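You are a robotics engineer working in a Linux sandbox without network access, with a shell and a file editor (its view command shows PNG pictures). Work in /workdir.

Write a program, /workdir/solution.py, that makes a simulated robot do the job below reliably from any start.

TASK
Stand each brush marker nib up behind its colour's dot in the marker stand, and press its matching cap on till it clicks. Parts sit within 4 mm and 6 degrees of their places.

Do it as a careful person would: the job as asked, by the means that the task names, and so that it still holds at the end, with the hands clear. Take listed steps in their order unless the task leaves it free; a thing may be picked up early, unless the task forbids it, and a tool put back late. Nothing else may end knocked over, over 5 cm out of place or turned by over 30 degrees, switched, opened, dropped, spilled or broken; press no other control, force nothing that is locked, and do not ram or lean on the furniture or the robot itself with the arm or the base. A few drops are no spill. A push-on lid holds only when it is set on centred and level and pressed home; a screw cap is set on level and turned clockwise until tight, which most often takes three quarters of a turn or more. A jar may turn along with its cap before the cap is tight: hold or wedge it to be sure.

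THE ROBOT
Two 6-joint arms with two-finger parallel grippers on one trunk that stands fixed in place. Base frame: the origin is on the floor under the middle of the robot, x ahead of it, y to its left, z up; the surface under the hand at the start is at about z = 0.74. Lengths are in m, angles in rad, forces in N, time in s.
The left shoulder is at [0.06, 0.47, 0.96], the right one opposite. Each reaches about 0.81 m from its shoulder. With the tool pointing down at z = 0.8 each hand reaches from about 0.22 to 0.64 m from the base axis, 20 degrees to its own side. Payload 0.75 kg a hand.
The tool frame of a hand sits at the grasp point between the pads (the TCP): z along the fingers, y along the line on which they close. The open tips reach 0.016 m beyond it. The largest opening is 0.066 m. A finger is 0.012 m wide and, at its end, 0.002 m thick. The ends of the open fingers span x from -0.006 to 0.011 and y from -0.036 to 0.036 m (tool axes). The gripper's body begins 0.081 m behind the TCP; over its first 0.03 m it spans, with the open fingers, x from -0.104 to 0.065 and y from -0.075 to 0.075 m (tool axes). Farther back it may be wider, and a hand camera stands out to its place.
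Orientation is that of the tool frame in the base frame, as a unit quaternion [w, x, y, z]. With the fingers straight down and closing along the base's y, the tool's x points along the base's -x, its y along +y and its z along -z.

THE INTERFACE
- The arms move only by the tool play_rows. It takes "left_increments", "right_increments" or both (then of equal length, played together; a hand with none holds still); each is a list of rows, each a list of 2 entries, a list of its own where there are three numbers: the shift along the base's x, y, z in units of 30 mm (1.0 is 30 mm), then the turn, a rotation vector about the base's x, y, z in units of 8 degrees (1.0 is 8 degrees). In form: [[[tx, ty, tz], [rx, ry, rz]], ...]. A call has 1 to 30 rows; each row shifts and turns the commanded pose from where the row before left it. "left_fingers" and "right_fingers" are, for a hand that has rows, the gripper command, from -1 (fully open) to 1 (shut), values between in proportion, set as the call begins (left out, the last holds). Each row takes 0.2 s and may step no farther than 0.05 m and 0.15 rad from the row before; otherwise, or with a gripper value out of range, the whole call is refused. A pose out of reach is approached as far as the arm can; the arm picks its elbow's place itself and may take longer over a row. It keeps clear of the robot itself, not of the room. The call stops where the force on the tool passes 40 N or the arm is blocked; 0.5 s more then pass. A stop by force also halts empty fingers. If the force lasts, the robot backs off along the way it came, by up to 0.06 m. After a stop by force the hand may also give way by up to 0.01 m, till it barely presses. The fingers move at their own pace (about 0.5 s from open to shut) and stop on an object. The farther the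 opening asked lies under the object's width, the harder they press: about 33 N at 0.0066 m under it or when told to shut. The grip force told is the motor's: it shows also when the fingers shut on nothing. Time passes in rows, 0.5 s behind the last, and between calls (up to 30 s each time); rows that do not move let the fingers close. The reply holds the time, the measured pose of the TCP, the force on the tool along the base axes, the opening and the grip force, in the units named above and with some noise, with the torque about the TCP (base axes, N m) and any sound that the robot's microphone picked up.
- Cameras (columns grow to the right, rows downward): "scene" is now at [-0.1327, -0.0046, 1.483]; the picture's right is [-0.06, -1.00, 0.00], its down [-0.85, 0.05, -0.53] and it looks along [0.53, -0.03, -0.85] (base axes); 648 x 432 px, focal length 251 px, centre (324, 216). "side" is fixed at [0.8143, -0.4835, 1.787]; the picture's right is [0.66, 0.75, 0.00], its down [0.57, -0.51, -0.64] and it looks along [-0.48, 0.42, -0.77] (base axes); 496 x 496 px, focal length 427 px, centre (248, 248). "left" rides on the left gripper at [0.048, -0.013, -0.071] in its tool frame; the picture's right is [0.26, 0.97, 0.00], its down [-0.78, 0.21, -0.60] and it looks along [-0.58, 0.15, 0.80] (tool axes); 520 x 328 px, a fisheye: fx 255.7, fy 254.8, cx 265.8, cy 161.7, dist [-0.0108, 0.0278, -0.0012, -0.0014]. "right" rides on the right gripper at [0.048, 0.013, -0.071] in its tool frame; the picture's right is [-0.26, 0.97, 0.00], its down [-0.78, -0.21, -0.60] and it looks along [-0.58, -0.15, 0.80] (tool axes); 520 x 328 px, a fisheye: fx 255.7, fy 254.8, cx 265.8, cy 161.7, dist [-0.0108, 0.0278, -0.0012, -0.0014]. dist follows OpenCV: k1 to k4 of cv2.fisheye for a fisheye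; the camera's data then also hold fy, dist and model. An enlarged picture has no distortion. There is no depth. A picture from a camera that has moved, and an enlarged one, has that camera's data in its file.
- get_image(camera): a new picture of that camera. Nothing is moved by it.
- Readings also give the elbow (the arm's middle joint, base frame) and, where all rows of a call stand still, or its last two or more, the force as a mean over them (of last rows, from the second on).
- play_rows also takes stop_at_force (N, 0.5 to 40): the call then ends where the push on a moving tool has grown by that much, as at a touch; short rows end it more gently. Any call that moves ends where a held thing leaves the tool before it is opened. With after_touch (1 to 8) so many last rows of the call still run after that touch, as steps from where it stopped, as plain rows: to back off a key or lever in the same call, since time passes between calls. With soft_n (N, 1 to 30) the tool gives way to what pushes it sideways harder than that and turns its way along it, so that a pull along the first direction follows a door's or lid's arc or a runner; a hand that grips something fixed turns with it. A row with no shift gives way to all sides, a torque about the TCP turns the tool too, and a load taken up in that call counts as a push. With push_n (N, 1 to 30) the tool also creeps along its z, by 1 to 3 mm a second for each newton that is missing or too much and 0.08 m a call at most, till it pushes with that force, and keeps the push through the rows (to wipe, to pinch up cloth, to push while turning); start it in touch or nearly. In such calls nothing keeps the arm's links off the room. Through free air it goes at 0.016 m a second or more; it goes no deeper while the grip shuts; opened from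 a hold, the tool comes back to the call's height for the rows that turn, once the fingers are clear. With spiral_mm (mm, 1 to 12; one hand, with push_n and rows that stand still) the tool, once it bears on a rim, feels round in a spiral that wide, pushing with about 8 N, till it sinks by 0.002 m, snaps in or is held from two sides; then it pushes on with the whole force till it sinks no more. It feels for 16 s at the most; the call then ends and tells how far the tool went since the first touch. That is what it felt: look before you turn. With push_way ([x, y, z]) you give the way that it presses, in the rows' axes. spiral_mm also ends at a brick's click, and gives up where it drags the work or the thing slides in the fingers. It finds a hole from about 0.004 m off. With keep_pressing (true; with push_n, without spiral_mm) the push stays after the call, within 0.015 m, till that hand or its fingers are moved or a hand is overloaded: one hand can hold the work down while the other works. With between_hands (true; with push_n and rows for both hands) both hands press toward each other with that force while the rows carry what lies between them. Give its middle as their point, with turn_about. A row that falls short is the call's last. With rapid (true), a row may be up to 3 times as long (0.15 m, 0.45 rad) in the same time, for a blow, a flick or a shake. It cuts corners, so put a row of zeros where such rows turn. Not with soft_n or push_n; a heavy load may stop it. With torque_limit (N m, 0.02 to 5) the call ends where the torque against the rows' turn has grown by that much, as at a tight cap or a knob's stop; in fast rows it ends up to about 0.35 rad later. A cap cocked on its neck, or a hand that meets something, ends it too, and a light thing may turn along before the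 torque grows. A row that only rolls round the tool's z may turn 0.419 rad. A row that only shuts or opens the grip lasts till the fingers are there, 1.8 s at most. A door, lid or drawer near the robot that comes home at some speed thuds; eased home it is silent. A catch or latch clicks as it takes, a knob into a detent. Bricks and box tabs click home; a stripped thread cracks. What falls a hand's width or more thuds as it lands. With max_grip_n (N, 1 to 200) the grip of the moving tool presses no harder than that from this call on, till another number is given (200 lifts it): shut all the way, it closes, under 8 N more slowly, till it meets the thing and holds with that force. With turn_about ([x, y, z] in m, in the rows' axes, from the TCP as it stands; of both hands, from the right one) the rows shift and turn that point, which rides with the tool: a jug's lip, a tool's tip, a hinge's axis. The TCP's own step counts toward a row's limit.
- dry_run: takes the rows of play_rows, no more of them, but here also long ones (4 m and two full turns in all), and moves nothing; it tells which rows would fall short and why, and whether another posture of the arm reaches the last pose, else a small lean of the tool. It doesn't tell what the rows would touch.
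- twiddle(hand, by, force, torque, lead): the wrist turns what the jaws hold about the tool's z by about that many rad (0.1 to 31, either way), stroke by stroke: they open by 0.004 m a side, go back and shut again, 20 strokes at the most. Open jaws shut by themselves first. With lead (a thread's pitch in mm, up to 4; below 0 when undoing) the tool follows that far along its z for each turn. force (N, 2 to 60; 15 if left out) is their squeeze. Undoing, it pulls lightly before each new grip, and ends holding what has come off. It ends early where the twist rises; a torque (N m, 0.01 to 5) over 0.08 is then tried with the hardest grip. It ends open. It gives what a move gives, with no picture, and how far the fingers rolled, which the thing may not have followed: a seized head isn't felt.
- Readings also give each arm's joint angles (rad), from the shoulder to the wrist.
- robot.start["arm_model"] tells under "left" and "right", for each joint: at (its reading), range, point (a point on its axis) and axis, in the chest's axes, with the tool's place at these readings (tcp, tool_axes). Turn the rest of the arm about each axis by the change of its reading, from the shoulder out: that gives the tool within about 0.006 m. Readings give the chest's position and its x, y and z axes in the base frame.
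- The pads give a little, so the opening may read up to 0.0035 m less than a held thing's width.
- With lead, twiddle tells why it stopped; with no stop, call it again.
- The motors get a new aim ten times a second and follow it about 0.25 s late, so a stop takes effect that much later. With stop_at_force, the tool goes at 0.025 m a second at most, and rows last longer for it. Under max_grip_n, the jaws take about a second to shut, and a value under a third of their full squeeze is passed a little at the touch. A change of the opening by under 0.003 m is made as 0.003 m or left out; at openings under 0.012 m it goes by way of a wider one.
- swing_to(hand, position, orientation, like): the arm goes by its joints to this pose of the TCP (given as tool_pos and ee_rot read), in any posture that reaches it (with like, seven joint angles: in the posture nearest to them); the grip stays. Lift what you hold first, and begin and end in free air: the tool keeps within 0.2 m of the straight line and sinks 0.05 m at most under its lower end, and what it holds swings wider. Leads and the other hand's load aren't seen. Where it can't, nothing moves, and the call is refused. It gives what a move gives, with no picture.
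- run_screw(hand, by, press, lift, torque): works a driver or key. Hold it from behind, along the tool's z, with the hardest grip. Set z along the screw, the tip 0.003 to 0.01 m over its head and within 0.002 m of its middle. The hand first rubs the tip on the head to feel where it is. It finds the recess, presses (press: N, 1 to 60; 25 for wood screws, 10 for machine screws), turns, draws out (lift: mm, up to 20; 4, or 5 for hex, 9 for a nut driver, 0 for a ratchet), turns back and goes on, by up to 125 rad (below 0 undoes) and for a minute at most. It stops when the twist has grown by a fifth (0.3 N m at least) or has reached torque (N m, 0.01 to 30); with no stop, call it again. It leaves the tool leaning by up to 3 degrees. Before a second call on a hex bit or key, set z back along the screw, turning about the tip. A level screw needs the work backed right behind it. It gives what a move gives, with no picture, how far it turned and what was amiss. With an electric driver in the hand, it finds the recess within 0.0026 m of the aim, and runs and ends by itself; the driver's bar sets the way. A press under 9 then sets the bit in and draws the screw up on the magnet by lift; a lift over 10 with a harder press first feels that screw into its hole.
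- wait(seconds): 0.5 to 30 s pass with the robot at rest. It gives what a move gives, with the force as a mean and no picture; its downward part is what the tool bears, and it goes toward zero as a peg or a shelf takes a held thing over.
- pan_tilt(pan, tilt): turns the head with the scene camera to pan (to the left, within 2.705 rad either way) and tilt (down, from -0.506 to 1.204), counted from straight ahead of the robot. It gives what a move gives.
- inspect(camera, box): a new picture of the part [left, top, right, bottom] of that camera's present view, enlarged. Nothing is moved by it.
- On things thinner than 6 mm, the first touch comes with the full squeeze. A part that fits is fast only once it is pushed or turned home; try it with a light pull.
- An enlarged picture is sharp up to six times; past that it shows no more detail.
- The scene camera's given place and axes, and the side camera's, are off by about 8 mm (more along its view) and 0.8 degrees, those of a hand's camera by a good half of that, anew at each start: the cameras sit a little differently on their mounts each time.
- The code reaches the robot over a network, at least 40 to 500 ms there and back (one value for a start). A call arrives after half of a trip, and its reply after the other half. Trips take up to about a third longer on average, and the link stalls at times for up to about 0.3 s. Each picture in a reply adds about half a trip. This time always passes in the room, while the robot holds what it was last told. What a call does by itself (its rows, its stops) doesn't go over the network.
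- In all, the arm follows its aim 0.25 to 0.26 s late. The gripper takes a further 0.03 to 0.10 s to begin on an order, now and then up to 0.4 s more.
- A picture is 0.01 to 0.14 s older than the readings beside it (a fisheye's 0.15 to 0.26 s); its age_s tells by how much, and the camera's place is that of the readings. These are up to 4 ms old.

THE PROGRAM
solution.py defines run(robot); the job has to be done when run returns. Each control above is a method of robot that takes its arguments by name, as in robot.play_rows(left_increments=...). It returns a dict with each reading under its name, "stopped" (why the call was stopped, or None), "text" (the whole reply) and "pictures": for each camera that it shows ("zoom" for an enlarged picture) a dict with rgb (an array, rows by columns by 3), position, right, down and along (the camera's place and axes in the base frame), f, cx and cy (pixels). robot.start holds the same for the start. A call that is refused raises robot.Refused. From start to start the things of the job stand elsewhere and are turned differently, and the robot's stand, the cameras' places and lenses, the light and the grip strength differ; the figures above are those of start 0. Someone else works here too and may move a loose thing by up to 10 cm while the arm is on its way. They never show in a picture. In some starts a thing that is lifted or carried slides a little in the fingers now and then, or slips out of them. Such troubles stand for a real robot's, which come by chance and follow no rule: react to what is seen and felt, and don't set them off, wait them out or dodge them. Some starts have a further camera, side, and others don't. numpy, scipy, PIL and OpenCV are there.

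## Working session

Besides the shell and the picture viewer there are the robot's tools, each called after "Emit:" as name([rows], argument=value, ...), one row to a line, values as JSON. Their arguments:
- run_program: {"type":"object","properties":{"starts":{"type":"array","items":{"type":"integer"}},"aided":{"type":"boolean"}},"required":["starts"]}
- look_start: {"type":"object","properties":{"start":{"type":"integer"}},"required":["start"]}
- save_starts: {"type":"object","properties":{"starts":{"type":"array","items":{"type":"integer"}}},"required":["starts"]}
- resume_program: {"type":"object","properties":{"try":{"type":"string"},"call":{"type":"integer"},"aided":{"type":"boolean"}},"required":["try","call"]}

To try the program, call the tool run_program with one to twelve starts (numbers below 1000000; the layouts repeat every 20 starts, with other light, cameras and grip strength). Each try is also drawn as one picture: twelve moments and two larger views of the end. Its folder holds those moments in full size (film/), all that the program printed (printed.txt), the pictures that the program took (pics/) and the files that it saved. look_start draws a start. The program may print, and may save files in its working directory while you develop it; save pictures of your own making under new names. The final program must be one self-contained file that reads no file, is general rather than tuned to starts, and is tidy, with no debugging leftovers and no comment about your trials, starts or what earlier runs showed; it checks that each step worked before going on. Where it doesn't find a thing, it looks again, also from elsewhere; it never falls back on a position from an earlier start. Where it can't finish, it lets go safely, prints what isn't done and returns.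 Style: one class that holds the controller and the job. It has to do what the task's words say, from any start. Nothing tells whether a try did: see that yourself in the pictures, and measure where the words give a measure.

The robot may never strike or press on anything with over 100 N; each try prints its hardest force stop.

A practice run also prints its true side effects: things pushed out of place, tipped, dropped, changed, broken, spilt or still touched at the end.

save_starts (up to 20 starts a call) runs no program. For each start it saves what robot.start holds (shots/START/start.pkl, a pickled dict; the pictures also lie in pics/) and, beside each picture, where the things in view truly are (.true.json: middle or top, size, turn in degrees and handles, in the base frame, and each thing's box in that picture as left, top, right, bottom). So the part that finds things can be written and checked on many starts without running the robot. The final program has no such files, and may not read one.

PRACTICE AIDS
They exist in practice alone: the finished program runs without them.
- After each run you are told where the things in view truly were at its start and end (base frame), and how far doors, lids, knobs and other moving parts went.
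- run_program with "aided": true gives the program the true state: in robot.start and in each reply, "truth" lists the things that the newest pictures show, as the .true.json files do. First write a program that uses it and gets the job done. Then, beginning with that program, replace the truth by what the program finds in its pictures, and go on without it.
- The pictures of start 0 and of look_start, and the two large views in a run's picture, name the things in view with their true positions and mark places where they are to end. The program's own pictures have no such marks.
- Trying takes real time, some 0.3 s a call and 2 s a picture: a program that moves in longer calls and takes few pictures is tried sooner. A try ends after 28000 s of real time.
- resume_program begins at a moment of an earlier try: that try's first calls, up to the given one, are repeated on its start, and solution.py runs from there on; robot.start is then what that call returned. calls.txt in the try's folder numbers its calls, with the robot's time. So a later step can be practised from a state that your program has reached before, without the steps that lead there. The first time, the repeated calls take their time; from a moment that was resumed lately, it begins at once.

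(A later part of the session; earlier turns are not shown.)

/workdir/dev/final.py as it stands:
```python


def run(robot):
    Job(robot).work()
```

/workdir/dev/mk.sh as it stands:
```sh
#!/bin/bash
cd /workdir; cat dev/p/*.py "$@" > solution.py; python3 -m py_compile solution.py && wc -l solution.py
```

```bash
cd /workdir && dev/mk.sh dev/final.py && wc solution.py && sed -n 1,500p solution.py
```

```text
1617 solution.py
 1617  9418 81054 solution.py
"""Stand eight brush markers nib up in their stand and press their caps on.

The arms and cameras are first calibrated on the stand. Each marker and cap is then found by its colour and
outline, gripped so that it can be turned upright, measured in the fingers and eased into its seat. A thing
counts as done once two cameras show it there and, if it is a cap, its click has been heard.
"""
import re
from functools import partial
from itertools import islice, product
from types import SimpleNamespace as Record

import cv2
import numpy as np
from numpy.linalg import inv, norm
from scipy.optimize import least_squares
from scipy.sparse.csgraph import dijkstra
from scipy.spatial.transform import Rotation

# ---------------------------------------------------------------- poses (4 x 4 matrices)

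X, Y, Z = np.eye(3)


def changed(record, **changes):
    return Record(**{**vars(record), **changes})


def unit(v):
    return v / np.maximum(norm(v, axis=-1, keepdims=True), 1e-12)


def dot(a, b):
    return (a * b).sum(-1)


def pose(place=(0, 0, 0), axes=np.eye(3)):
    place = np.asarray(place, float)
    out = np.zeros(np.broadcast_shapes(place.shape[:-1], axes.shape[:-2]) + (4, 4))
    out[..., :3, :3], out[..., :3, 3], out[..., 3, 3] = axes, place, 1
    return out


def turned(vector):
    axes = Rotation.from_rotvec(vector.reshape(-1, 3).copy()).as_matrix()
    return pose(axes=axes.reshape(vector.shape + (3,)))


def spin(axis, angle):
    return turned(np.multiply.outer(angle, axis))


def slide(axis, length):
    return pose(np.multiply.outer(length, axis))


def twisted(twist):
    return pose(twist[..., :3]) @ turned(twist[..., 3:6])


def twist_of(frame):
    return np.concatenate([origin(frame), Rotation.from_matrix(frame[..., :3, :3]).as_rotvec()], -1)


def origin(frame):
    return frame[..., :3, 3]


def axis_of(frame):
    return frame[..., :3, 2]


def placed(frame, points):
    """Points (n, 3) of a frame, or one point, in the frame's parent."""
    if np.ndim(points) == 1:
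        return frame[..., :3, :3] @ points + origin(frame)
    return points @ np.swapaxes(frame[..., :3, :3], -1, -2) + origin(frame)[..., None, :]


def pointing(place, z, toward_x):
    """The frame with this z whose x lies nearest to a given direction."""
    z = unit(z)
    y = unit(np.cross(z, toward_x))
    return pose(place, np.stack(np.broadcast_arrays(np.cross(y, z), y, z), -1))


def grid(*values):
    """Every combination of the values, one in a row."""
    return np.array(list(product(*values)), float)


# ---------------------------------------------------------------- the arms

SIDE = {'left': 1, 'right': -1}
OTHER = {'left': 'right', 'right': 'left'}
UPPER_ARM, ELBOW_BEND, FOREARM, HAND = 0.30585, 0.19595, 0.3, 0.1997


def shoulder(hand):
    return np.array([0.06, 0.47 * SIDE[hand], 0.96])


def nearer_hand(point):
    return 'left' if point[1] > 0 else 'right'


def links(hand, q):
    """Frames of the elbow, the wrist and the tool."""
    upper = pose(shoulder(hand)) @ spin(Z, q[..., 0]) @ spin(Y, q[..., 1] + ELBOW_BEND)
    elbow = upper @ slide(Z, UPPER_ARM) @ spin(Y, q[..., 2] - ELBOW_BEND)
    wrist = elbow @ slide(Z, FOREARM) @ spin(Z, q[..., 3]) @ spin(Y, q[..., 4])
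    return elbow, wrist, wrist @ slide(Z, HAND) @ spin(Z, q[..., 5])


def forward(hand, q):
    return links(hand, q)[2]


def inverse(hand, tool):
    """Joint angles for tool poses; a pose out of reach gets a straight elbow."""
    wrist = origin(tool) - HAND * axis_of(tool) - shoulder(hand)
    cosine = (dot(wrist, wrist) - UPPER_ARM ** 2 - FOREARM ** 2) / (2 * UPPER_ARM * FOREARM)
    bend = np.arccos(np.clip(cosine, -1, 1))
    waist = np.arctan2(wrist[..., 1], wrist[..., 0])
    lean = (np.arctan2(norm(wrist[..., :2], axis=-1), wrist[..., 2])
            - np.arctan2(FOREARM * np.sin(bend), UPPER_ARM + FOREARM * np.cos(bend)))
    m = spin(Y, -lean - bend) @ spin(Z, -waist) @ tool
    return np.stack([waist, lean - ELBOW_BEND, bend + ELBOW_BEND,
                     np.arctan2(m[..., 1, 2], m[..., 0, 2]), np.arccos(np.clip(m[..., 2, 2], -1, 1)),
                     np.arctan2(m[..., 2, 1], -m[..., 2, 0])], -1)


def steps_between(a, b):
    """Shift and turn from pose a to pose b, both in the base's axes."""
    return np.concatenate([origin(b) - origin(a), twist_of(b @ inv(a))[..., 3:]], -1)


def jacobian(hand, q, point=np.eye(4)):
    return steps_between(forward(hand, q) @ point, forward(hand, q + 1e-6 * np.eye(6)) @ point).T / 1e-6


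JOINT_LOW = np.array([-2.0, -1.6, 0.45, -2.9, 0.22, -2.9])
JOINT_HIGH = np.array([2.0, 1.17, 2.75, 2.9, 2.08, 2.9])
JOINT_LAG = np.array([0.0047, 0.013, 0.007, 0.001, 0.0014, 0.0025])   # how far friction keeps a joint behind
JOINT_SAG = np.array([0, 0.04, 0.035, 0.11, 0.07, 0])               # sag for each metre of the hand's lever
JOINT_STIFFNESS = np.array([300, 250, 240, 42, 85, 30])             # N m / rad
WIDEST = 0.066
TRUNK = np.array([[-0.11, 0, 0.6], [0.292, 0.6, 0.235]])            # middle and half size

# Balls (x, y, z, radius) that fill the gripper, in tool axes; a finger's y counts from its pad.
FINGER_BALLS = np.array([(0.002 + x * s, y, z, r) for s in (-1, 1) for x, y, z, r in (
    (0.003, 0.002, 0.013, 0.003), (0.004, 0.003, 0.003, 0.005), (0.007, 0.006, -0.010, 0.007),
    (0.010, 0.011, -0.027, 0.009), (0.013, 0.016, -0.047, 0.013), (0.011, 0.022, -0.068, 0.017),
    (0.009, 0.025, -0.089, 0.019))])
BODY_BALLS = np.array([(x, y * s, z, r) for x, y, z, r in (
    (-0.002, 0.036, -0.092, 0.028), (-0.005, 0, -0.100, 0.036), (-0.008, 0, -0.130, 0.037),
    (0, 0, -0.165, 0.038), (0, 0, -0.200, 0.042), (-0.055, 0, -0.126, 0.021),
    (-0.079, 0.009, -0.121, 0.022), (-0.097, 0.011, -0.111, 0.020), (0.051, 0.013, -0.080, 0.015))
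    for s in ((-1, 1) if y else (1,))])


def gripper_balls(gap):
    finger = FINGER_BALLS + [0, gap / 2, 0, 0]
    return np.concatenate([finger, finger * [1, -1, 1, 1], BODY_BALLS])


def box_distance(points, middle, half):
    beyond = abs(points - middle) - half
    return norm(np.maximum(beyond, 0), axis=-1) + np.minimum(beyond.max(-1), 0)


def rod_distance(points, start, end):
    along = np.clip((points - start) @ (end - start) / dot(end - start, end - start), 0, 1)
    return norm(points - start - along[..., None] * (end - start), axis=-1)


def joint_room(q):
    """How far a posture is from the nearest joint limit; negative beyond it."""
    return np.minimum(q - JOINT_LOW, JOINT_HIGH - q).min(-1)


def lifted(hand, q):
    """The aim at which the joints, sagging under the arm's weight, come to rest at q."""
    heights = placed(forward(hand, q[..., None, :] + 1e-6 * np.eye(7, 6, -1)), -0.12 * Z)[..., 2]
    return q + JOINT_SAG * (heights[..., 1:] - heights[..., :1]) / 1e-6


def subdivided(hand, corners, shift, turn):
    """Postures along straight joint moves, so close that the tool steps no farther than told."""
    path = []
    for a, b in zip(corners, corners[1:]):
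        tools = forward(hand, np.linspace(a, b, 13))
        sizes = norm(steps_between(tools[:-1], tools[1:]).reshape(-1, 2, 3), axis=-1) / [shift, turn]
        path.append(np.linspace(a, b, int(max(12 * sizes.max(), abs(b - a).max() / (1.5 * turn))) + 2)[1:])
    return np.concatenate(path)


def spread_out(postures, count):
    """A few postures that differ as much as can be."""
    scaled, chosen = postures / postures.std(0), [0]
    while len(chosen) < count:
        chosen.append(norm(scaled[:, None] - scaled[chosen], axis=-1).min(1).argmax())
    return postures[chosen]


def tour(start, postures):
    """The postures in an order that always goes to the nearest one next."""
    left = list(postures)
    while left:
        start = left.pop(int(norm(np.array(left) - start, axis=1).argmin()))
        yield start


# ---------------------------------------------------------------- pictures

COLOURS = ('yellow', 'orange', 'red', 'pink', 'purple', 'blue', 'teal', 'green')
WOOD, GREY, DARK = 8, 9, 10
# For each colour, its ranges of hue and of saturation: in plain light, and where it gleams.
PAINT = ((41, 70, .62, 1), (14, 36, .72, 1), (345, 372, .6, 1), (305, 348, .25, .62),
         (252, 295, .42, 1), (210, 248, .55, 1), (168, 200, .55, 1), (95, 150, .42, 1))
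GLEAM = ((45, 70, .42, 1), (10, 22, .45, 1), (351, 368, .42, 1), (305, 345, .22, .62),
         (252, 295, .32, 1), (215, 248, .38, 1), (172, 200, .4, 1), (105, 150, .33, 1))


def classify(rgb):
    hue, saturation, value = cv2.split(cv2.cvtColor(rgb, cv2.COLOR_RGB2HSV))
    labels = np.full(hue.shape, GREY, np.uint8)
    labels[(hue > 10) & (hue < 50) & (saturation > 0.25)] = WOOD
    for ranges, lit in ((GLEAM, value > 120), (PAINT, True)):
        for colour, (first, last, low, high) in enumerate(ranges):
            in_hue = (hue >= first) & (hue < last) | (hue < last - 360)
            labels[in_hue & (saturation > low) & (saturation <= high) & lit] = colour
    labels[value < 22] = DARK
    return labels


def camera_frame(picture):
    axes = np.column_stack([picture['right'], picture['down'], picture['along']])
    return pose(picture['position'], Rotation.from_matrix(axes).as_matrix())


def make_view(picture, frame, slack):
    """A picture with its camera's pose; what it shows may be displaced by about the slack."""
    rgb = cv2.GaussianBlur(np.asarray(picture['rgb'], np.float32), (0, 0), 0.8)
    return Record(rgb=rgb, labels=classify(rgb), frame=frame, slack=slack, focal=picture['f'],
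                  centre=np.array([picture['cx'], picture['cy']]) - 0.5)


def project(view, points):
    local = (points - origin(view.frame)) @ view.frame[:3, :3]
    return local[..., :2] / np.maximum(local[..., 2:], 1e-3) * view.focal + view.centre


def rays(view, pixels):
    flat = (pixels - view.centre) / view.focal
    return unit(np.concatenate([flat, np.ones_like(flat[..., :1])], -1) @ view.frame[:3, :3].T)


def at_height(eye, point, height):
    """Where the line from an eye down through a point is at this height."""
    ray = point - eye
    return eye + ray * (height - eye[2]) / np.minimum(ray[..., 2:], -1e-3)


def on_level(view, pixels, height):
    return at_height(origin(view.frame), origin(view.frame) + rays(view, pixels), height)


def inside(view, pixels, margin=0):
    return ((pixels >= margin) & (pixels <= np.array(view.labels.shape[::-1]) - 1 - margin)).all(-1)


def sample(image, pixels):
    return cv2.remap(image, np.float32(pixels), None, cv2.INTER_LINEAR, borderMode=cv2.BORDER_REPLICATE)


def find_edges(view, pixels, normals, reach, test):
    """Along each normal, the offset of the best edge whose two sides pass the test."""
    lines = pixels[:, None] + normals[:, None] * np.arange(-reach - 4, reach + 5)[:, None]
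    rgb, seen = sample(view.rgb, lines), inside(view, lines)
    labels = classify(rgb)
    good = test(labels[:, 1:-7], labels[:, 7:-1], rgb[:, 1:-7], rgb[:, 7:-1]) & seen[:, 1:-7] & seen[:, 7:-1]
    score = norm(rgb[:, 5:-3] - rgb[:, 3:-5], axis=-1) * good / (1 + np.linspace(-1, 1, 2 * reach + 1) ** 2)
    best = score.argmax(1)
    ramp = rgb[np.arange(len(best))[:, None], best[:, None] + np.arange(1, 8)]
    rise = ramp[:, -1] - ramp[:, 0]
    fraction = 3.5 - dot((ramp - ramp[:, :1]).sum(1), rise) / np.maximum(dot(rise, rise), 1)
    return best - reach + fraction, (score.max(1) > 4) & (abs(fraction) < 1) & (norm(rise, axis=1) > 18)


def guess(frame, pivot, shift, turn, roll=0.0):
    """A pose with its doubt: shifts along and turns about a pivot's axes, and a roll about its own z."""
    spread = np.r_[shift * np.ones(3), turn * np.ones(3), roll]
    return Record(frame=frame, pivot=pivot, spread=spread)


def varied(prior, x):
    x = x[..., :7] * prior.spread
    return prior.pivot @ twisted(x) @ (inv(prior.pivot) @ prior.frame) @ spin(Z, x[..., 6])


def as_seen(prior, x, views):
    """The varied pose as each view has it: beyond its first seven numbers, x holds a shift for each."""
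    frame = varied(prior, x)
    if x.shape[-1] == 7:
        return [frame] * len(views)
    return [pose(x[..., 7 + 3 * i:10 + 3 * i] * view.slack) @ frame for i, view in enumerate(views)]


def solve(prior, x, marks, scale):
    """Robust least squares that lays model points on their marks; gives x, its covariance and the errors."""
    for _ in range(6):
        frames = as_seen(prior, x + 1e-4 * np.eye(len(x) + 1, len(x), -1), [m.view for m in marks])
        errors = np.concatenate([dot(project(m.view, placed(frame, m.points)) - m.pixels, m.normals) / m.noise
                                 for frame, m in zip(frames, marks)], 1)
        slope = (errors[1:] - errors[0]) / 1e-4
        weighted = slope / (1 + (errors[0] / scale) ** 2)
        covariance = inv(weighted @ slope.T + np.eye(len(x)))
        x = x - covariance @ (weighted @ errors[0] + x)
    return x, covariance, errors[0]


# ---------------------------------------------------------------- the stand

STAND = np.array([0.155, 0.045, 0.044])          # half length, half width, height
DOTS = np.array([[(i - 3.5) * 0.036, -0.024, 0.0002] for i in range(8)])
HOLES = DOTS * X + 0.012 * Y
HOLE_DEPTH = 0.032
CORNERS = STAND * grid([-1, 1], [-1, 1], [0])
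HOLE_RIM, STRIP_EDGE, TOP_EDGE = 8, 9, 10


def stand_shift(a, b):
    """How far the stand's corners are apart in two poses."""
    return norm(placed(a, CORNERS) - placed(b, CORNERS), axis=1).max()


def stand_outline():
    """Edge points on the stand's top with their outward normals and kinds (0 to 7: the dots)."""
    ring = placed(spin(Z, np.arange(12) * np.pi / 6), X)
    parts = [(DOTS[i] + 0.01 * ring, ring, i) for i in range(8)]
    parts += [(hole - 0.0018 * Z + 0.0076 * ring, ring, HOLE_RIM) for hole in HOLES]
    for middle, length, width, kind in ((DOTS.mean(0), 0.15, 0.0131, STRIP_EDGE), (0, *STAND[:2], TOP_EDGE)):
        for out, along, count in ((width * Y, length * X, 24), (length * X, width * Y, 6)):
            for sign in (-1, 1):
                line = middle + sign * out + np.linspace(-along, along, count + 2)[1:-1]
                parts.append((line, np.tile(sign * unit(out), (count, 1)), kind))
    return (np.concatenate([p[0] for p in parts]), np.concatenate([p[1] for p in parts]),
            np.concatenate([np.full(len(p[0]), p[2]) for p in parts]))


STAND_OUTLINE = stand_outline()


def stand_marks(view, stand, reach):
    points, outward, kinds = STAND_OUTLINE
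    eye = placed(inv(stand), origin(view.frame)) - points
    pixels = project(view, placed(stand, points))
    along = project(view, placed(stand, points + 1e-3 * np.cross(Z, outward))) - pixels
    normals = unit(along[:, ::-1] * [-1, 1])
    facing = dot(eye, outward) / eye[:, 2]
    kind = kinds[:, None]

    def test(inner, outer, inner_rgb, outer_rgb):
        inner_light, outer_light = inner_rgb.max(-1), outer_rgb.max(-1)
        return np.select(
            [kind == HOLE_RIM, kind == STRIP_EDGE, kind == TOP_EDGE],
            [(outer == WOOD) & (inner_light < 0.6 * outer_light) & (inner_rgb[..., 0] > inner_rgb[..., 2] + 2)
             & ((inner >= WOOD) | (inner == 1)),
             (inner == GREY) & (outer == WOOD) & (inner_rgb.min(-1) > 0.8 * outer_light),
             (inner == WOOD) & (outer == GREY) & (outer_light > 55)],
            (inner == kind) & (outer == GREY) & (outer_rgb.min(-1) > np.maximum(0.62 * inner_light, 80)))

    offsets, found = find_edges(view, pixels, normals, reach, test)
    found &= np.select([kinds == HOLE_RIM, kinds == TOP_EDGE], [facing < 0.6, facing < 0], True)
    return Record(view=view, points=points[found], pixels=(pixels + normals * offsets[:, None])[found],
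                  normals=normals[found], noise=0.4, kinds=kinds[found])


def dot_blobs(view):
    """Colours and pixels of the round patches that lie on white."""
    found = []
    for colour in range(8):
        count, blobs, stats, middles = cv2.connectedComponentsWithStats(np.uint8(view.labels == colour))
        for i in range(1, count):
            left, top, width, height, area = stats[i]
            if area < 10 or not inside(view, np.array([[left, top], [left + width, top + height]]), 1).all():
                continue
            window = np.s_[max(top - 4, 0):top + height + 4, max(left - 4, 0):left + width + 4]
            blob, rgb = np.uint8(blobs[window] == i), view.rgb[window]
            ring = cv2.dilate(blob, np.ones((7, 7))) > cv2.dilate(blob, np.ones((3, 3)))
            if (rgb[ring].min(-1) > 0.6 * rgb[blob > 0].max(-1).mean()).mean() > 0.4:
                found.append((colour, *middles[i]))
    found = np.array(found).reshape(-1, 3)
    return found[:, 0].astype(int), found[:, 1:]


def spot_stand(view, height):
    """The stand's rough pose from its row of dots, with these dots as marks."""
    colours, pixels = dot_blobs(view)
    places, best = on_level(view, pixels, height + DOTS[0, 2]), []
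    for a, b in zip(*np.nonzero(colours[:, None] < colours)):
        pitch = (places[b] - places[a]) / (colours[b] - colours[a])
        if 0.029 < norm(pitch) < 0.045:
            miss = norm(places - places[a] - np.outer(colours - colours[a], pitch), axis=1)
            agreed = np.nonzero(miss < 0.007)[0]
            if len(set(colours[agreed])) > len(set(colours[best])):
                best, frame = agreed, pointing(places[a], Z, pitch) @ pose(-DOTS[colours[a]])
    if len(set(colours[best])) < 3:
        return None
    return Record(frame=frame, view=view, points=DOTS[colours[best]].repeat(2, 0), noise=1.0,
                  pixels=pixels[best].repeat(2, 0), normals=np.tile(np.eye(2), (len(best), 1)))


def fit_stand(view, prior, dots=None):
    """The stand's pose as this view shows it, or None where too little of it is seen."""
    x = solve(prior, np.zeros(7), [dots], 50)[0] if dots else np.zeros(7)
    for reach in (12, 7, 4, 3):
        marks = stand_marks(view, varied(prior, x), reach)
        x, covariance, errors = solve(prior, x, [marks], reach / 2)
    good = abs(errors) < 2
    if good.sum() < 40 or np.median(abs(errors)) > 1.2:
        return None
    return Record(frame=varied(prior, x), on_dots=good[marks.kinds < HOLE_RIM].sum(),
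                  covariance=(covariance * np.outer(prior.spread, prior.spread))[:6, :6])


def track_stand(view, stand):
    """The stand's pose, looked for where it was and then anywhere; None unless its dots bear that out."""
    dots = spot_stand(view, stand[2, 3])
    for frame, marks in [(stand, None)] + ([(dots.frame, dots)] if dots else []):
        fit = fit_stand(view, guess(frame, frame, (0.01, 0.01, 0), (0, 0, 0.1)), marks)
        if fit and fit.on_dots > 21:
            return fit.frame
    return None


# ---------------------------------------------------------------- the mat

TABLE_HEIGHT, MAT_THICKNESS = 0.74, 0.008


def find_mat(view, stand):
    """Frame and half size of the mat: the patch that has the tint seen round the stand."""
    cell, size = 0.004, (200, 360)
    corner = origin(stand) - [0.4, 0.72, STAND[2]]
    points = corner + np.stack([*np.indices(size), np.zeros(size)], -1) * cell
    rgb = np.log(cv2.GaussianBlur(sample(view.rgb, project(view, points)), (0, 0), 1) + 1)
    tint = rgb[..., 1] - rgb[..., 0]
    distance = box_distance(placed(inv(stand), points), 0, STAND)
    ring = (distance > 0.02) & (distance < 0.08)
    alike = (abs(tint - np.median(tint[ring])) < 0.07) & (abs(rgb - np.median(rgb[ring], 0)).max(-1) < 0.6)
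    patches = cv2.connectedComponents(cv2.morphologyEx(np.uint8(alike), cv2.MORPH_OPEN, np.ones((4, 4))))[1]
    beside = np.isin(patches, patches[distance < 0.03]) & (patches > 0)
    middle, sides, angle = cv2.minAreaRect(np.float32(np.argwhere(beside)))
    quarters = round(angle / 90)
    frame = pose(corner + np.r_[middle, 0] * cell) @ spin(Z, np.radians(angle - 90 * quarters))
    return frame, np.roll(sides, quarters) * cell / 2


# ---------------------------------------------------------------- calibration

def adjust(shots, mounts, stand):
    """The stand's pose and each arm's errors (base, joints, camera) that best explain the shots."""
    per_arm = np.r_[0.004, 0.004, 0.002, 0.005, 0.005, 0.001, 0.03, 0.012, 0.012, 0.08, 0.03, 0.06,
                    0.004, 0.004, 0.006, 0.008, 0.008, 0.008]
    spread = np.r_[0.03, 0.03, 0.01, 0.1, per_arm, per_arm]

    def weight(hand, shot):
        axes = (forward(hand, shot.q) @ mounts[hand])[:3, :3]
        jitter = 0.0006 * np.kron(np.eye(2), axes.T) @ jacobian(hand, shot.q, mounts[hand])
        return inv(np.linalg.cholesky(jitter @ jitter.T + 2 * shot.covariance + 1e-8 * np.eye(6)))

    data = {hand: [np.array(column) for column in zip(*[(s.q, inv(s.seen), weight(hand, s)) for s in shots[hand]])]
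            for hand in SIDE}

    def unpack(x):
        x = x * spread
        return stand @ pose(x[:3]) @ spin(Z, x[3]), {
            hand: (pose(shoulder(hand)) @ twisted(base) @ pose(-shoulder(hand)), offsets, twisted(camera))
            for hand, (base, offsets, camera) in zip(SIDE, x[4:].reshape(2, 3, 6))}

    def misfits(x):
        frame, errors = unpack(x)
        out = [x]
        for hand, (q, eyes, weights) in data.items():
            base, offsets, fix = errors[hand]
            miss = twist_of(inv(base @ forward(hand, q + offsets) @ mounts[hand] @ fix) @ frame @ eyes)
            out.append((weights @ miss[..., None]).ravel())
        return np.concatenate(out)

    result = least_squares(misfits, least_squares(misfits, 0 * spread).x, loss='cauchy', f_scale=3)
    return *unpack(result.x), np.percentile(abs(result.fun[len(spread):]), 80)


# ---------------------------------------------------------------- markers and caps

def lathe(corners, *rings):
    """The corners of a convex part from its rings (height, radius)."""
    circle = placed(spin(Z, np.arange(corners) * 2 * np.pi / corners), X)
    return np.concatenate([circle * radius + height * Z for height, radius in rings])
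```

```bash
cd /workdir && sed -n 500,1040p solution.py
```

```text
    return np.concatenate([circle * radius + height * Z for height, radius in rings])


# A thing's frame sits at the end that is to point down; z runs along the thing.
# A grip: the tool's lean toward that end, the side that its camera is on, the height on the thing.
MARKER = Record(name='marker', length=0.132, body=0.105, radius=0.007, rest=0.006, drop=0.012, hidden=0,
                parts=[lathe(6, (0, 0.0059), (0.001, 0.00693), (0.105, 0.00693)),
                       lathe(12, (0.120, 0.0027), (0.132, 0.0005))],
                grips=grid(np.radians([-28, -14, 0, 12, 20, 28, 36, 45, 54]), [0, np.pi], [0.092, 0.072, 0.04]))
CAP = Record(name='cap', length=0.035, body=0.035, radius=0.008, rest=0.008, drop=0, hidden=0,
             parts=[lathe(24, (0, 0.008), (0.033, 0.008), (0.035, 0.0065))],
             grips=grid(np.radians([-45, -20, 0, 12, 20, 28, 36, 45, 54, 70, 86]), [0, np.pi], [0.024, 0.016]))
CAPPED = changed(MARKER, length=0.14, body=0.14, parts=[MARKER.parts[0], CAP.parts[0] + MARKER.body * Z])


def sunk(shape):
    """The shape as it shows at its seat, where the stand hides a marker's foot."""
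    return shape if shape is CAP else changed(shape, hidden=HOLE_DEPTH)


def core(thing):
    """The ends of a rod that, with the thing's radius, fills the thing."""
    return placed(thing.frame, np.outer([0.004, thing.shape.length - 0.004], Z))


def load_balls(load):
    heights = np.linspace(0.005, load.shape.length - 0.005, round(load.shape.length / 0.012))
    return np.column_stack([placed(load.hold, np.outer(heights, Z)), np.full(len(heights), load.shape.radius)])


def lying(shape, middle, heading):
    return pose(middle) @ spin(Z, heading + np.pi / 2) @ spin(X, np.pi / 2) @ slide(Z, -shape.body / 2)


def hull(view, points):
    """Indices and pixels of the points that bound the picture of a convex part."""
    pixels = project(view, points).clip(-1e4, 1e4)
    order = cv2.convexHull(np.float32(pixels), returnPoints=False)[:, 0]
    return order, pixels[order]


def pixels_per_metre(view, point):
    return view.focal / max((point - origin(view.frame)) @ axis_of(view.frame), 0.03)


def blanked(view, parts):
    """The view with these convex parts painted black, as if something hid them."""
    cover = np.zeros(view.labels.shape, np.uint8)
    for points in parts:
        if ((points - origin(view.frame)) @ axis_of(view.frame) > 0.01).all():
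            outline = np.int32(hull(view, points)[1].round())
            cv2.fillConvexPoly(cover, outline, 1)
            cv2.polylines(cover, [outline], True, 1, 1 + int(0.003 * pixels_per_metre(view, points.mean(0))))
    return changed(view, rgb=view.rgb * (1 - cover)[..., None], labels=np.where(cover, DARK, view.labels))


def probes(shape, frames, eye):
    """For each pose, points just within and just outside the outline that the eye sees."""
    axis, foot = axis_of(frames)[:, None], origin(frames)[:, None]
    heights = np.linspace(shape.hidden + 0.003, shape.body - 0.003, 6)
    ends = np.repeat([1 if shape.hidden else -1, 1], 3)
    spine = foot + axis * np.r_[heights, heights, shape.body * (ends > 0)][:, None]
    sight = unit(spine - eye)
    across = unit(np.cross(sight, axis))
    along = np.cross(across, sight) * np.r_[[0] * 12, ends][:, None]
    sideways = across * np.r_[[-1] * 6, [1] * 6, [-0.4, 0, 0.4] * 2][:, None]
    bulge = shape.radius * abs(dot(sight, axis))[..., None]
    return [spine + sideways * (shape.radius + step) + along * (bulge + step) for step in (-0.003, 0.003)]


def likeness(shape, colour, views, near):
    """A function that tells, for poses, how well each view shows the thing there (up to about 1)."""
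    masks = [cv2.GaussianBlur(np.float32(view.labels == colour), (0, 0), 0.0015 * pixels_per_metre(view, near))
             for view in views]

    def scores(frames):
        sides = [[sample(mask, project(view, points)) for points in probes(shape, frames, origin(view.frame))]
                 for view, mask in zip(views, masks)]
        return np.array([(within - outside).mean(-1) for within, outside in sides])

    return scores


def search(prior, scores, random, count=500):
    """The best of many drawn poses, drawn ever closer round the good ones."""
    x = random.normal(size=(count, 7)) * np.linspace(0, 2, count)[:, None]
    for shrink in range(1, 9):
        best = x[np.argsort(0.004 * dot(x, x) - scores(varied(prior, x)).sum(0))[:20]]
        steps = random.normal(size=(300, 7)) * random.uniform(0, 0.7 ** shrink, (300, 1))
        x = np.concatenate([best, best.repeat(15, 0) + steps])
    return best[0]


def thing_marks(view, shape, colour, frame, reach, held):
    """Edges of the right colour near the thing's outline; a held thing's edges to black are the fingers'."""
    scale = pixels_per_metre(view, placed(frame, shape.body / 2 * Z))
    points, normals = [], []
    for part in shape.parts:
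        order, pixels = hull(view, placed(frame, part))
        loop = part[np.r_[order, order[0]]]
        arc = np.r_[0, np.cumsum(norm(np.diff(loop, axis=0), axis=1))]
        stations = np.arange(0.001, arc[-1], 0.002)
        points.append(np.column_stack([np.interp(stations, arc, column) for column in loop.T]))
        normals.append(unit(np.roll(pixels, -1, 0) - pixels)[np.searchsorted(arc, stations) - 1, ::-1] * [1, -1])
    points, normals = np.concatenate(points), np.concatenate(normals)
    pixels = project(view, placed(frame, points))

    def test(inner, outer, inner_rgb, outer_rgb):
        return (inner == colour) & (outer != colour) & (outer_rgb.max(-1) >= (45 if held else 12))

    offsets, found = find_edges(view, pixels, normals, 2 + int(reach * scale), test)
    return Record(view=view, points=points[found], pixels=(pixels + normals * offsets[:, None])[found],
                  normals=normals[found], noise=0.3 + 0.0003 * scale, sought=len(points))


def fit_thing(shape, colour, prior, views, random, held=False):
    """The pose that fits the views best, and the share of the outline that each view bears out."""
    scores = likeness(shape, colour, views, origin(prior.frame))
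    x = np.r_[search(prior, scores, random), np.zeros(3 * len(views) * (len(views) > 1))]
    for reach in (0.003, 0.002, 0.001):
        marks = [thing_marks(view, shape, colour, frame, reach, held)
                 for view, frame in zip(views, as_seen(prior, x, views))]
        x, _, errors = solve(prior, x, marks, 1500 * reach)
    borne_out = np.split(abs(errors) < 2, np.cumsum([len(m.points) for m in marks]))
    return Record(frame=varied(prior, x), likeness=scores(np.array(as_seen(prior, x, views))).diagonal(),
                  shares=np.array([good.sum() / m.sought for good, m in zip(borne_out, marks)]))


def patches(view, colour, height):
    """Where the patches of a colour would lie at this height, the largest first; only those of a likely size."""
    mask = cv2.morphologyEx(np.uint8(view.labels == colour), cv2.MORPH_CLOSE, np.ones((3, 3)))
    _, _, stats, middles = cv2.connectedComponentsWithStats(mask)
    places = on_level(view, middles[1:], height)
    areas = stats[1:, 4] / np.array([pixels_per_metre(view, place) for place in places]) ** 2
    return [places[i] for i in np.argsort(-areas) if 6e-5 < areas[i] < 6e-3]


def resting_guesses(shape, find_middle, askew=False):
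    """The ways in which a thing can lie or stand, level or propped up anyhow.

    find_middle gives the thing's place from the height of its middle over what it rests on.
    """
    headings = np.radians(range(0, 180 if shape is CAP else 360, 60))
    half = shape.body / 2
    frames = [*lying(shape, find_middle(shape.rest), headings), pose(find_middle(half) - half * Z)]
    shift, turn = (0.007, 0.007, 0.007 * askew), (0.3 * askew, 0.3 * askew, 0.4)
    return [guess(frame, pose(placed(frame, half * Z)), shift, turn) for frame in frames]


def across_sight(view, thing):
    """The guess that a thing lies a little to one side of where this view expects it."""
    middle = middle_of(thing)
    return guess(thing.frame, pointing(middle, middle - origin(view.frame), X), (0.003, 0.003, 0), (0, 0, 0.06))


def unevenness(view, frame, height):
    """How unevenly lit an end of a cap is: the closed end is flat, the open one is a dark pit."""
    disc = lathe(16, *[(height, radius) for radius in (0.0015, 0.0032, 0.0045, 0.0056)])
    shifts = grid(*[np.linspace(-0.0015, 0.0015, 7)] * 2, [0])
    light = sample(view.rgb, project(view, placed(frame, disc + shifts[:, None]))).max(-1)
    low, high = np.percentile(light, [8, 92], axis=1)
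    return ((high - low) / (high + 8)).min()


def nib_seen(view, colour, frame):
    """How much of the marker's colour shows where its nib would be."""
    spots = grid(*[np.linspace(-0.003, 0.003, 5)] * 2, np.linspace(0.119, 0.131, 7))
    return sample(np.float32(view.labels == colour), project(view, placed(frame, spots))[None]).mean()


def end_for_end(shape, frame):
    return frame @ slide(Z, shape.body) @ spin(X, np.pi)


def tilt(frame):
    return np.arccos(min(frame[2, 2], 1))


def upright_at(frame, seat):
    return frame is not None and norm(origin(frame) - origin(seat)) < 0.006 and tilt(frame) < 0.1


def middle_of(thing):
    return placed(thing.frame, thing.shape.body / 2 * Z)


def still_there(thing, views):
    if thing.frame is None:
        return False
    return likeness(thing.shape, thing.colour, views, middle_of(thing))(thing.frame[None]).max() > 0.6


def apart(shape, a, b):
    """How far the ends of a thing in two poses are from each other."""
    ends = np.outer([0, shape.body], Z)
    return norm(placed(a, ends) - placed(b, ends), axis=1).max()


def merit(fit):
    return (fit.likeness + fit.shares).mean()


# ---------------------------------------------------------------- grips

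GAP = 0.025                                       # the opening with which the fingers go round a thing
TIPS = grid([-0.003, 0.007], [-GAP / 2 - 0.002, GAP / 2 + 0.002], [0.016])


def gripping(frame, grips, round_by, floor):
    """Tool poses for grips taken from a side of the thing, and how far the tips get past its axis."""
    upright = abs(axis_of(frame)[..., 2:]) > 0.7
    frame = pointing(origin(frame), axis_of(frame), np.where(upright, X, Z))
    tool = (frame @ slide(Z, grips[..., 2]) @ spin(Z, round_by) @ spin(Y, -np.pi / 2 - grips[..., 0])
            @ spin(Z, grips[..., 1]) @ pose([-0.002, 0, -0.007]))
    too_low = np.maximum(floor + 0.0008 - placed(tool, TIPS)[..., 2].min(-1), 0)
    back = too_low / np.maximum(-axis_of(tool)[..., 2], 0.05)
    return tool @ slide(Z, -back), 0.009 - back


# ---------------------------------------------------------------- the robot at work

class Job:
    """The controller of both arms and their cameras, and the job done with them."""

    def __init__(self, robot):
        self.robot = robot
        self.reading = robot.start
        self.random = np.random.default_rng(0)
        self.cameras = {name: Record(picture=robot.start['pictures'][name], fix=np.eye(4))
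                        for name in ('scene', *SIDE)}
        self.arms = {}
        for hand in SIDE:
            tool = forward(hand, self.joints(hand))
            self.arms[hand] = Record(
                aim=forward(hand, lifted(hand, self.joints(hand))), glides=0, gap=WIDEST, load=None,
                base=np.eye(4), offsets=np.zeros(6), mount=inv(tool) @ camera_frame(self.cameras[hand].picture))
        self.stand = self.mat = self.mat_size = None
        # A thing is loose, held, perched (a cap that hasn't clicked, a marker wedged in its hole) or home.
        self.things = [Record(name=f'{name} {shape.name}', colour=colour, shape=shape, state='loose',
                              frame=None, hold=None, lost_at=np.zeros(3), clicked=False, tries=0)
                       for shape in (MARKER, CAP) for colour, name in enumerate(COLOURS)]
        self.markers, self.caps = self.things[:8], self.things[8:]
        self.order, self.current = self.things, self.things[0]
        self.focus = np.array([0.6, 0, TABLE_HEIGHT])

    # ------------------------------------------------------------ where the arms are

    def joints(self, hand):
        q = np.delete(self.reading[hand + '_joint angles'], 2)
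        return q * np.where([1, 0, 0, 1, 0, 1], -SIDE[hand], 1)

    def tool(self, hand, q=None):
        arm = self.arms[hand]
        return arm.base @ forward(hand, (self.joints(hand) if q is None else q) + arm.offsets)

    def posture(self, hand, tool):
        arm = self.arms[hand]
        return inverse(hand, inv(arm.base) @ tool) - arm.offsets

    def balls(self, hand, q, gap, load=None):
        """Middles and radii of balls that fill an arm and what it holds."""
        arm = self.arms[hand]
        elbow, _, tool = links(hand, q + arm.offsets)
        balls = gripper_balls(gap)
        if load is not None:
            balls = np.concatenate([balls, load_balls(load)])
        forearm = np.outer(np.arange(6) * 0.05, Z)
        middles = np.concatenate([placed(arm.base @ tool, balls[:, :3]), placed(arm.base @ elbow, forearm)], -2)
        return middles, np.r_[balls[:, 3], np.full(6, 0.042)]

    # ------------------------------------------------------------ free room

    @property
    def floor(self):
        return self.stand[2, 3] - STAND[2]

    def beyond_mat(self, points):
        return (abs(placed(inv(self.mat), points)[..., :2]) - self.mat_size).max(-1)

    def level(self, point):
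        """The height of what lies under a point: the stand's top, the mat or the table."""
        local = placed(inv(self.stand), point)
        on_stand = (abs(local[..., :2]) < STAND[:2]).all(-1) & (local[..., 2] > 0)
        return self.floor + np.where(on_stand, STAND[2], -MAT_THICKNESS * (self.beyond_mat(point) > 0))

    def resting_place(self, eye, point, rise):
        """Where a line of sight first comes down to this height over the stand, the mat or the table."""
        for height in self.floor + np.array([STAND[2], 0, -MAT_THICKNESS]):
            place = at_height(eye, point, height + rise)
            if self.level(place) > height - 0.001:
                break
        return place

    def card_room(self, points):
        """Distance from points to the instruction card that leans behind the mat."""
        x, y, z = np.moveaxis(placed(inv(self.mat), points), -1, 0)
        return np.max([0.87 * (self.mat_size[0] - x) + 0.5 * z, abs(y) - 0.26, z - 0.28], 0)

    def room(self, points, ignore=()):
        """Distance from points to the card, the robot's trunk, the stand and the things, but not to the mat."""
        distances = [self.card_room(points), box_distance(points, *TRUNK),
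                     box_distance(placed(inv(self.stand), points), -STAND[2] * Z, STAND)]
        distances += [rod_distance(points, shoulder(hand) - Z, shoulder(hand)) - 0.08 for hand in SIDE]
        distances += [rod_distance(points, *core(thing)) - thing.shape.radius for thing in self.things
                      if thing.frame is not None and thing.state != 'held' and thing.name not in ignore]
        return np.min(distances, 0)

    def clearance(self, hand, q, gap=None, load=None, ignore=(), alone=False):
        """The least room round an arm in each of these postures."""
        middles, radii = self.balls(hand, q, self.arms[hand].gap if gap is None else gap, load)
        fine = radii < 0.0085                     # fingertips and what they hold may touch the mat
        room = np.minimum(self.room(middles, ignore), middles[..., 2] - self.floor + 0.009 * fine) - 0.003 * ~fine
        if not alone:
            other = OTHER[hand]
            elbow, wrist, tool = links(other, self.joints(other))
            for start, end, radius in ((origin(elbow), origin(wrist), 0.07),
                                       (placed(tool, -0.06 * Z), placed(tool, -0.13 * Z), 0.14)):
                room = np.minimum(room, rod_distance(middles, start, end) - radius)
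        return (room - radii).min(-1)

    def route(self, hand, goal, margin):
        """Postures that lead to the goal with room to spare: a lazily checked road map."""
        start, load = self.joints(hand), self.arms[hand].load
        ends = self.tool(hand, np.array([start, goal]))
        tight = self.clearance(hand, np.array([start, goal]), load=load) - 0.002
        along = np.r_[[0] * 4, [1] * 4, self.random.uniform(-0.2, 1.2, 90).clip(0, 1)]
        between = start + np.outer(along, goal - start)
        shifts = np.concatenate([np.outer([0.03, 0.06, 0.1, 0.15] * 2, Z),
                                 self.random.uniform([-0.14, -0.12, 0], [0.05, 0.12, 0.2], (90, 3))])
        stops = self.posture(hand, pose(shifts) @ self.tool(hand, between))
        raised = between[8:40] - np.outer(self.random.uniform(0.1, 0.7, 32), np.eye(6)[1])
        stops = np.concatenate([stops, raised])
        nodes = np.concatenate([[start, goal], stops[joint_room(stops) > 0]])
        places = origin(self.tool(hand, nodes))
        cost = 0.03 + norm(places[:, None] - places, axis=-1) + 0.08 * norm(nodes[:, None] - nodes, axis=-1)
        free = set()
        for _ in range(600):
            before = dijkstra(cost, indices=1, return_predecessors=True)[1]
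            if before[0] < 0:
                break
            path = [0]
            while path[-1] != 1:
                path.append(before[path[-1]])
            for a, b in set(zip(path, path[1:])) - free:
                q = subdivided(hand, nodes[[a, b]], 0.008, 0.06)
                away = norm(origin(self.tool(hand, q))[:, None] - origin(ends), axis=-1)
                if (self.clearance(hand, q, load=load) < np.minimum(margin, (tight + 0.1 * away).min(1))).any():
                    cost[a, b] = cost[b, a] = np.inf
                    break
                free.add((a, b))
            else:
                return nodes[path]
        if margin < 0.012:
            raise RuntimeError(f'no free way for the {hand} arm')
        return self.route(hand, goal, margin / 2)

    # ------------------------------------------------------------ moving

    def play(self, hand, aims, gap=None, **options):
        """Send joint aims, one a row; a stop is raised as an error."""
        arm = self.arms[hand]
        if gap is not None:
            options[hand + '_fingers'] = 1 - 2 * gap / WIDEST
        for first in range(0, len(aims), 30):
            poses = np.concatenate([[arm.aim], forward(hand, aims[first:first + 30])])
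            rows = steps_between(poses[:-1], poses[1:]).reshape(-1, 2, 3) / [[0.03], [np.radians(8)]]
            self.reading = self.robot.play_rows(**{hand + '_increments': rows.tolist()}, **options)
            arm.aim, arm.gap = poses[-1], self.reading[hand + '_finger_gap']
            if self.current.shape is CAP and re.search('snap|click', str(self.reading.get('heard'))):
                self.current.clicked = True
            if self.reading['stopped']:
                arm.aim = forward(hand, self.joints(hand))
                raise RuntimeError(self.reading['stopped'])

    def follow(self, hand, aims, shift, turn, rest=1, **options):
        path = subdivided(hand, np.concatenate([[inverse(hand, self.arms[hand].aim)], aims]), shift, turn)
        self.play(hand, np.concatenate([path] + [path[-1:]] * rest), **options)

    def correct_aim(self, hand, direction, gain):
        """Bring the believed aim nearer to what the joints tell of it, after they moved this way (-1, 0, 1)."""
        arm = self.arms[hand]
        aim = inverse(hand, arm.aim)
        slack = aim - lifted(hand, self.joints(hand))
        lag = np.where(direction, JOINT_LAG * direction, slack.clip(-JOINT_LAG, JOINT_LAG))
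        arm.aim = forward(hand, aim - gain * (slack - lag))

    def check_arrival(self, hand, goal):
        if norm(origin(self.tool(hand)) - origin(goal)) > 0.025:
            self.correct_aim(hand, 0, 1)
            raise RuntimeError(f'the {hand} arm fell short')

    def travel(self, hand, goal, margin=0.02, **options):
        """A long move through free air; it ends within some millimetres of the goal."""
        corners = self.route(hand, goal, margin)
        self.follow(hand, lifted(hand, corners[1:]), 0.035, 0.125, 2, **options)
        self.check_arrival(hand, self.tool(hand, goal))
        self.correct_aim(hand, np.trunc((goal - corners[-2]) / 0.04).clip(-1, 1), 0.5)
        self.arms[hand].glides = 0

    def straight_way(self, hand, goal):
        """Postures along the straight line to a pose, or None if the arm can't keep to it."""
        tool = self.tool(hand)
        way = np.outer(np.linspace(0, 1, 5), steps_between(tool, goal))
        q = self.posture(hand, pose(origin(tool) + way[:, :3]) @ turned(way[:, 3:]) @ pose(axes=tool[:3, :3]))
        if joint_room(q[1:]).min() > -0.06 and abs(q - q[0]).max() < 1.2:
            return q if norm(way[-1, :3]) > 0.012 else q[-1:]

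    def glide(self, hand, goal, speed=0.05, free=True):
        """A short straight move, with each joint aimed beyond its goal by as much as it lags."""
        arm, start, q = self.arms[hand], self.joints(hand), self.straight_way(hand, goal)
        if q is None:
            raise RuntimeError(f'out of reach for the {hand} arm')
        lead = JOINT_LAG * ((q[-1] - start) / 0.0018).clip(-1, 1) ** 3
        self.follow(hand, lifted(hand, q) + lead, 0.2 * speed, 0.06)
        if free:
            self.check_arrival(hand, goal)
            arm.glides += 1
            direction = np.trunc((self.joints(hand) - start) / 0.0015).clip(-1, 1)
            self.correct_aim(hand, direction, max(1 / (arm.glides + 0.5), 0.3))

    def settle(self, hand, goal, point, tolerance, free=True):
        """Glide until a point that rides with the tool is where the goal has it; gives the miss."""
        for attempt in range(8 if free else 3):
            self.glide(hand, goal, 0.04 if free else 0.018, free)
            miss = placed(self.tool(hand), point) - placed(goal, point)
            if norm(miss / tolerance) < 1 + 0.1 * attempt:
                break
        return miss

    def set_gap(self, hand, gap, rows=3, **options):
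        self.play(hand, np.tile(inverse(hand, self.arms[hand].aim), (rows, 1)), gap, **options)

    # ------------------------------------------------------------ looking

    def eye(self, name, picture=None):
        """The true pose of a camera."""
        camera = self.cameras[name]
        if name == 'scene':
            return camera_frame(camera.picture) @ camera.fix
        mount = self.arms[name].mount
        return self.tool(name, picture and inverse(name, camera_frame(picture) @ inv(mount))) @ mount @ camera.fix

    def pixels(self, name, points):
        picture, local = self.cameras[name].picture, placed(inv(self.eye(name)), points)
        angle = np.arctan2(norm(local[..., :2], axis=-1, keepdims=True), local[..., 2:])
        spread = np.tan(np.minimum(angle, 1.4)) if name == 'scene' else angle
        return unit(local[..., :2]) * spread * picture['f'] + [picture['cx'], picture['cy']]

    def look(self, name, points, margin=0.0):
        """An enlarged view of what lies within the margin of these points; None if that is out of sight."""
        camera = self.cameras[name]
        size = np.array(camera.picture['rgb'].shape[1::-1])
        pixels = self.pixels(name, np.reshape(points, (-1, 1, 3)) + margin * np.r_[np.eye(3), -np.eye(3)])
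        low, high = pixels.min((0, 1)).clip(0, size), pixels.max((0, 1)).clip(0, size)
        if (high - low).min() < 4:
            return None
        grow = np.maximum(size / 6 - (high - low), 0) / 2
        box = np.r_[(low - grow).clip(0, size), (high + grow).clip(0, size)]
        picture = self.robot.inspect(camera=name, box=box.tolist())['pictures']['zoom']
        return make_view(picture, self.eye(name, picture), 0.0008 if name == 'scene' else 0.0015)

    def vantages(self, hand, target, distances, elevations, count=1500):
        """Postures, drawn at random, from which the hand's camera sees the target past the fingers."""
        distance, elevation = self.random.uniform(*distances, count), self.random.uniform(*elevations, count)
        back = placed(spin(Z, self.random.uniform(-np.pi, np.pi, count)) @ spin(Y, -elevation), X)
        eyes = pointing(target + back * distance[:, None], -back, self.random.normal(size=(count, 3)))
        sight = pointing(origin(self.arms[hand].mount), np.array([-0.3, 0.08 * SIDE[hand], 0.95]), X)
        q = self.posture(hand, eyes @ inv(sight))
        return q[joint_room(q) > 0.12]

    def sight_stand(self, name, shift, turn):
        """The stand as a camera sees it, if that camera's pose is off by about so much."""
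        view = self.look(name, placed(self.stand, CORNERS), 0.01 + shift)
        dots = view and spot_stand(view, self.stand[2, 3])
        fit = dots and fit_stand(view, guess(self.stand, view.frame, shift, turn), dots)
        return fit and Record(seen=inv(view.frame) @ fit.frame, covariance=fit.covariance)

    # ------------------------------------------------------------ getting ready

    def rest_posture(self, hand):
        """Out to the side, where the hand's camera sees the focus of the work between the open fingers."""
        place = np.array([0.33, 0.54 * SIDE[hand], 1.0])
        return inverse(hand, pointing(place, unit((self.focus - place) * [1, 1, 0]) - 1.5 * Z, -Z))

    def clear_view(self):
        """Take both arms, which start high above the table, out to the sides."""
        for hand in SIDE:
            self.follow(hand, [self.rest_posture(hand)], 0.035, 0.125)

    def find_stand(self):
        top = TABLE_HEIGHT + MAT_THICKNESS + STAND[2]
        for name, middle in product(self.cameras, (0, 0.25, -0.25)):
            view = self.look(name, grid([0.2, 0.8], [middle - 0.35, middle + 0.35], [top]))
            dots = view and spot_stand(view, top)
            if dots:
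                return dots.frame
        raise RuntimeError('the stand is not to be seen')

    def survey(self):
        """Find the mat, and the things on it."""
        view = self.look('scene', origin(self.stand) + grid([-0.3, 0.3], [-0.6, 0.6], [-STAND[2]]))
        self.mat, self.mat_size = find_mat(view, self.stand)
        for thing in self.things:
            thing.frame = None
        self.take_stock()

    def calibrate(self):
        """Find the errors of the joints and the cameras' mounts from views of the stand."""
        before, shots = self.sight_stand('scene', 0.012, 0.02), {hand: [] for hand in SIDE}
        for hand in SIDE:
            q = self.vantages(hand, origin(self.stand), (0.17, 0.45), (0.55, 1.4), 5000)
            q = q[(abs(q[:, 3]) < 1.7) & (self.clearance(hand, q) > 0.06) & (self.tool(hand, q)[:, 2, 3] < 1.1)]
            for goal in [*tour(self.joints(hand), spread_out(q, 12)), self.rest_posture(hand)]:
                self.travel(hand, goal, 0.055)
                shot = self.sight_stand(hand, 0.02, 0.08)
                if shot:
                    shots[hand].append(changed(shot, q=self.joints(hand)))
            after = self.sight_stand('scene', 0.012, 0.02)
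            if len(shots[hand]) < 7 or not (before and after) or stand_shift(before.seen, after.seen) > 0.006:
                raise RuntimeError('the stand was moved or hidden')
        mounts = {hand: arm.mount for hand, arm in self.arms.items()}
        stand, errors, misfit = adjust(shots, mounts, self.stand)
        if misfit > 3:
            raise RuntimeError('the views of the stand do not agree')
        for hand, arm in self.arms.items():
            arm.base, arm.offsets, self.cameras[hand].fix = errors[hand]
        self.stand, head = stand, self.cameras['scene']
        head.fix = inv(camera_frame(head.picture)) @ stand @ inv(before.seen)

    def get_ready(self):
        if self.mat is None:
            self.clear_view()
        else:
            self.recover()
        self.stand = self.find_stand()
        self.survey()
        self.calibrate()
        self.survey()
        self.order = self.choose_order()

    # ------------------------------------------------------------ finding things
```

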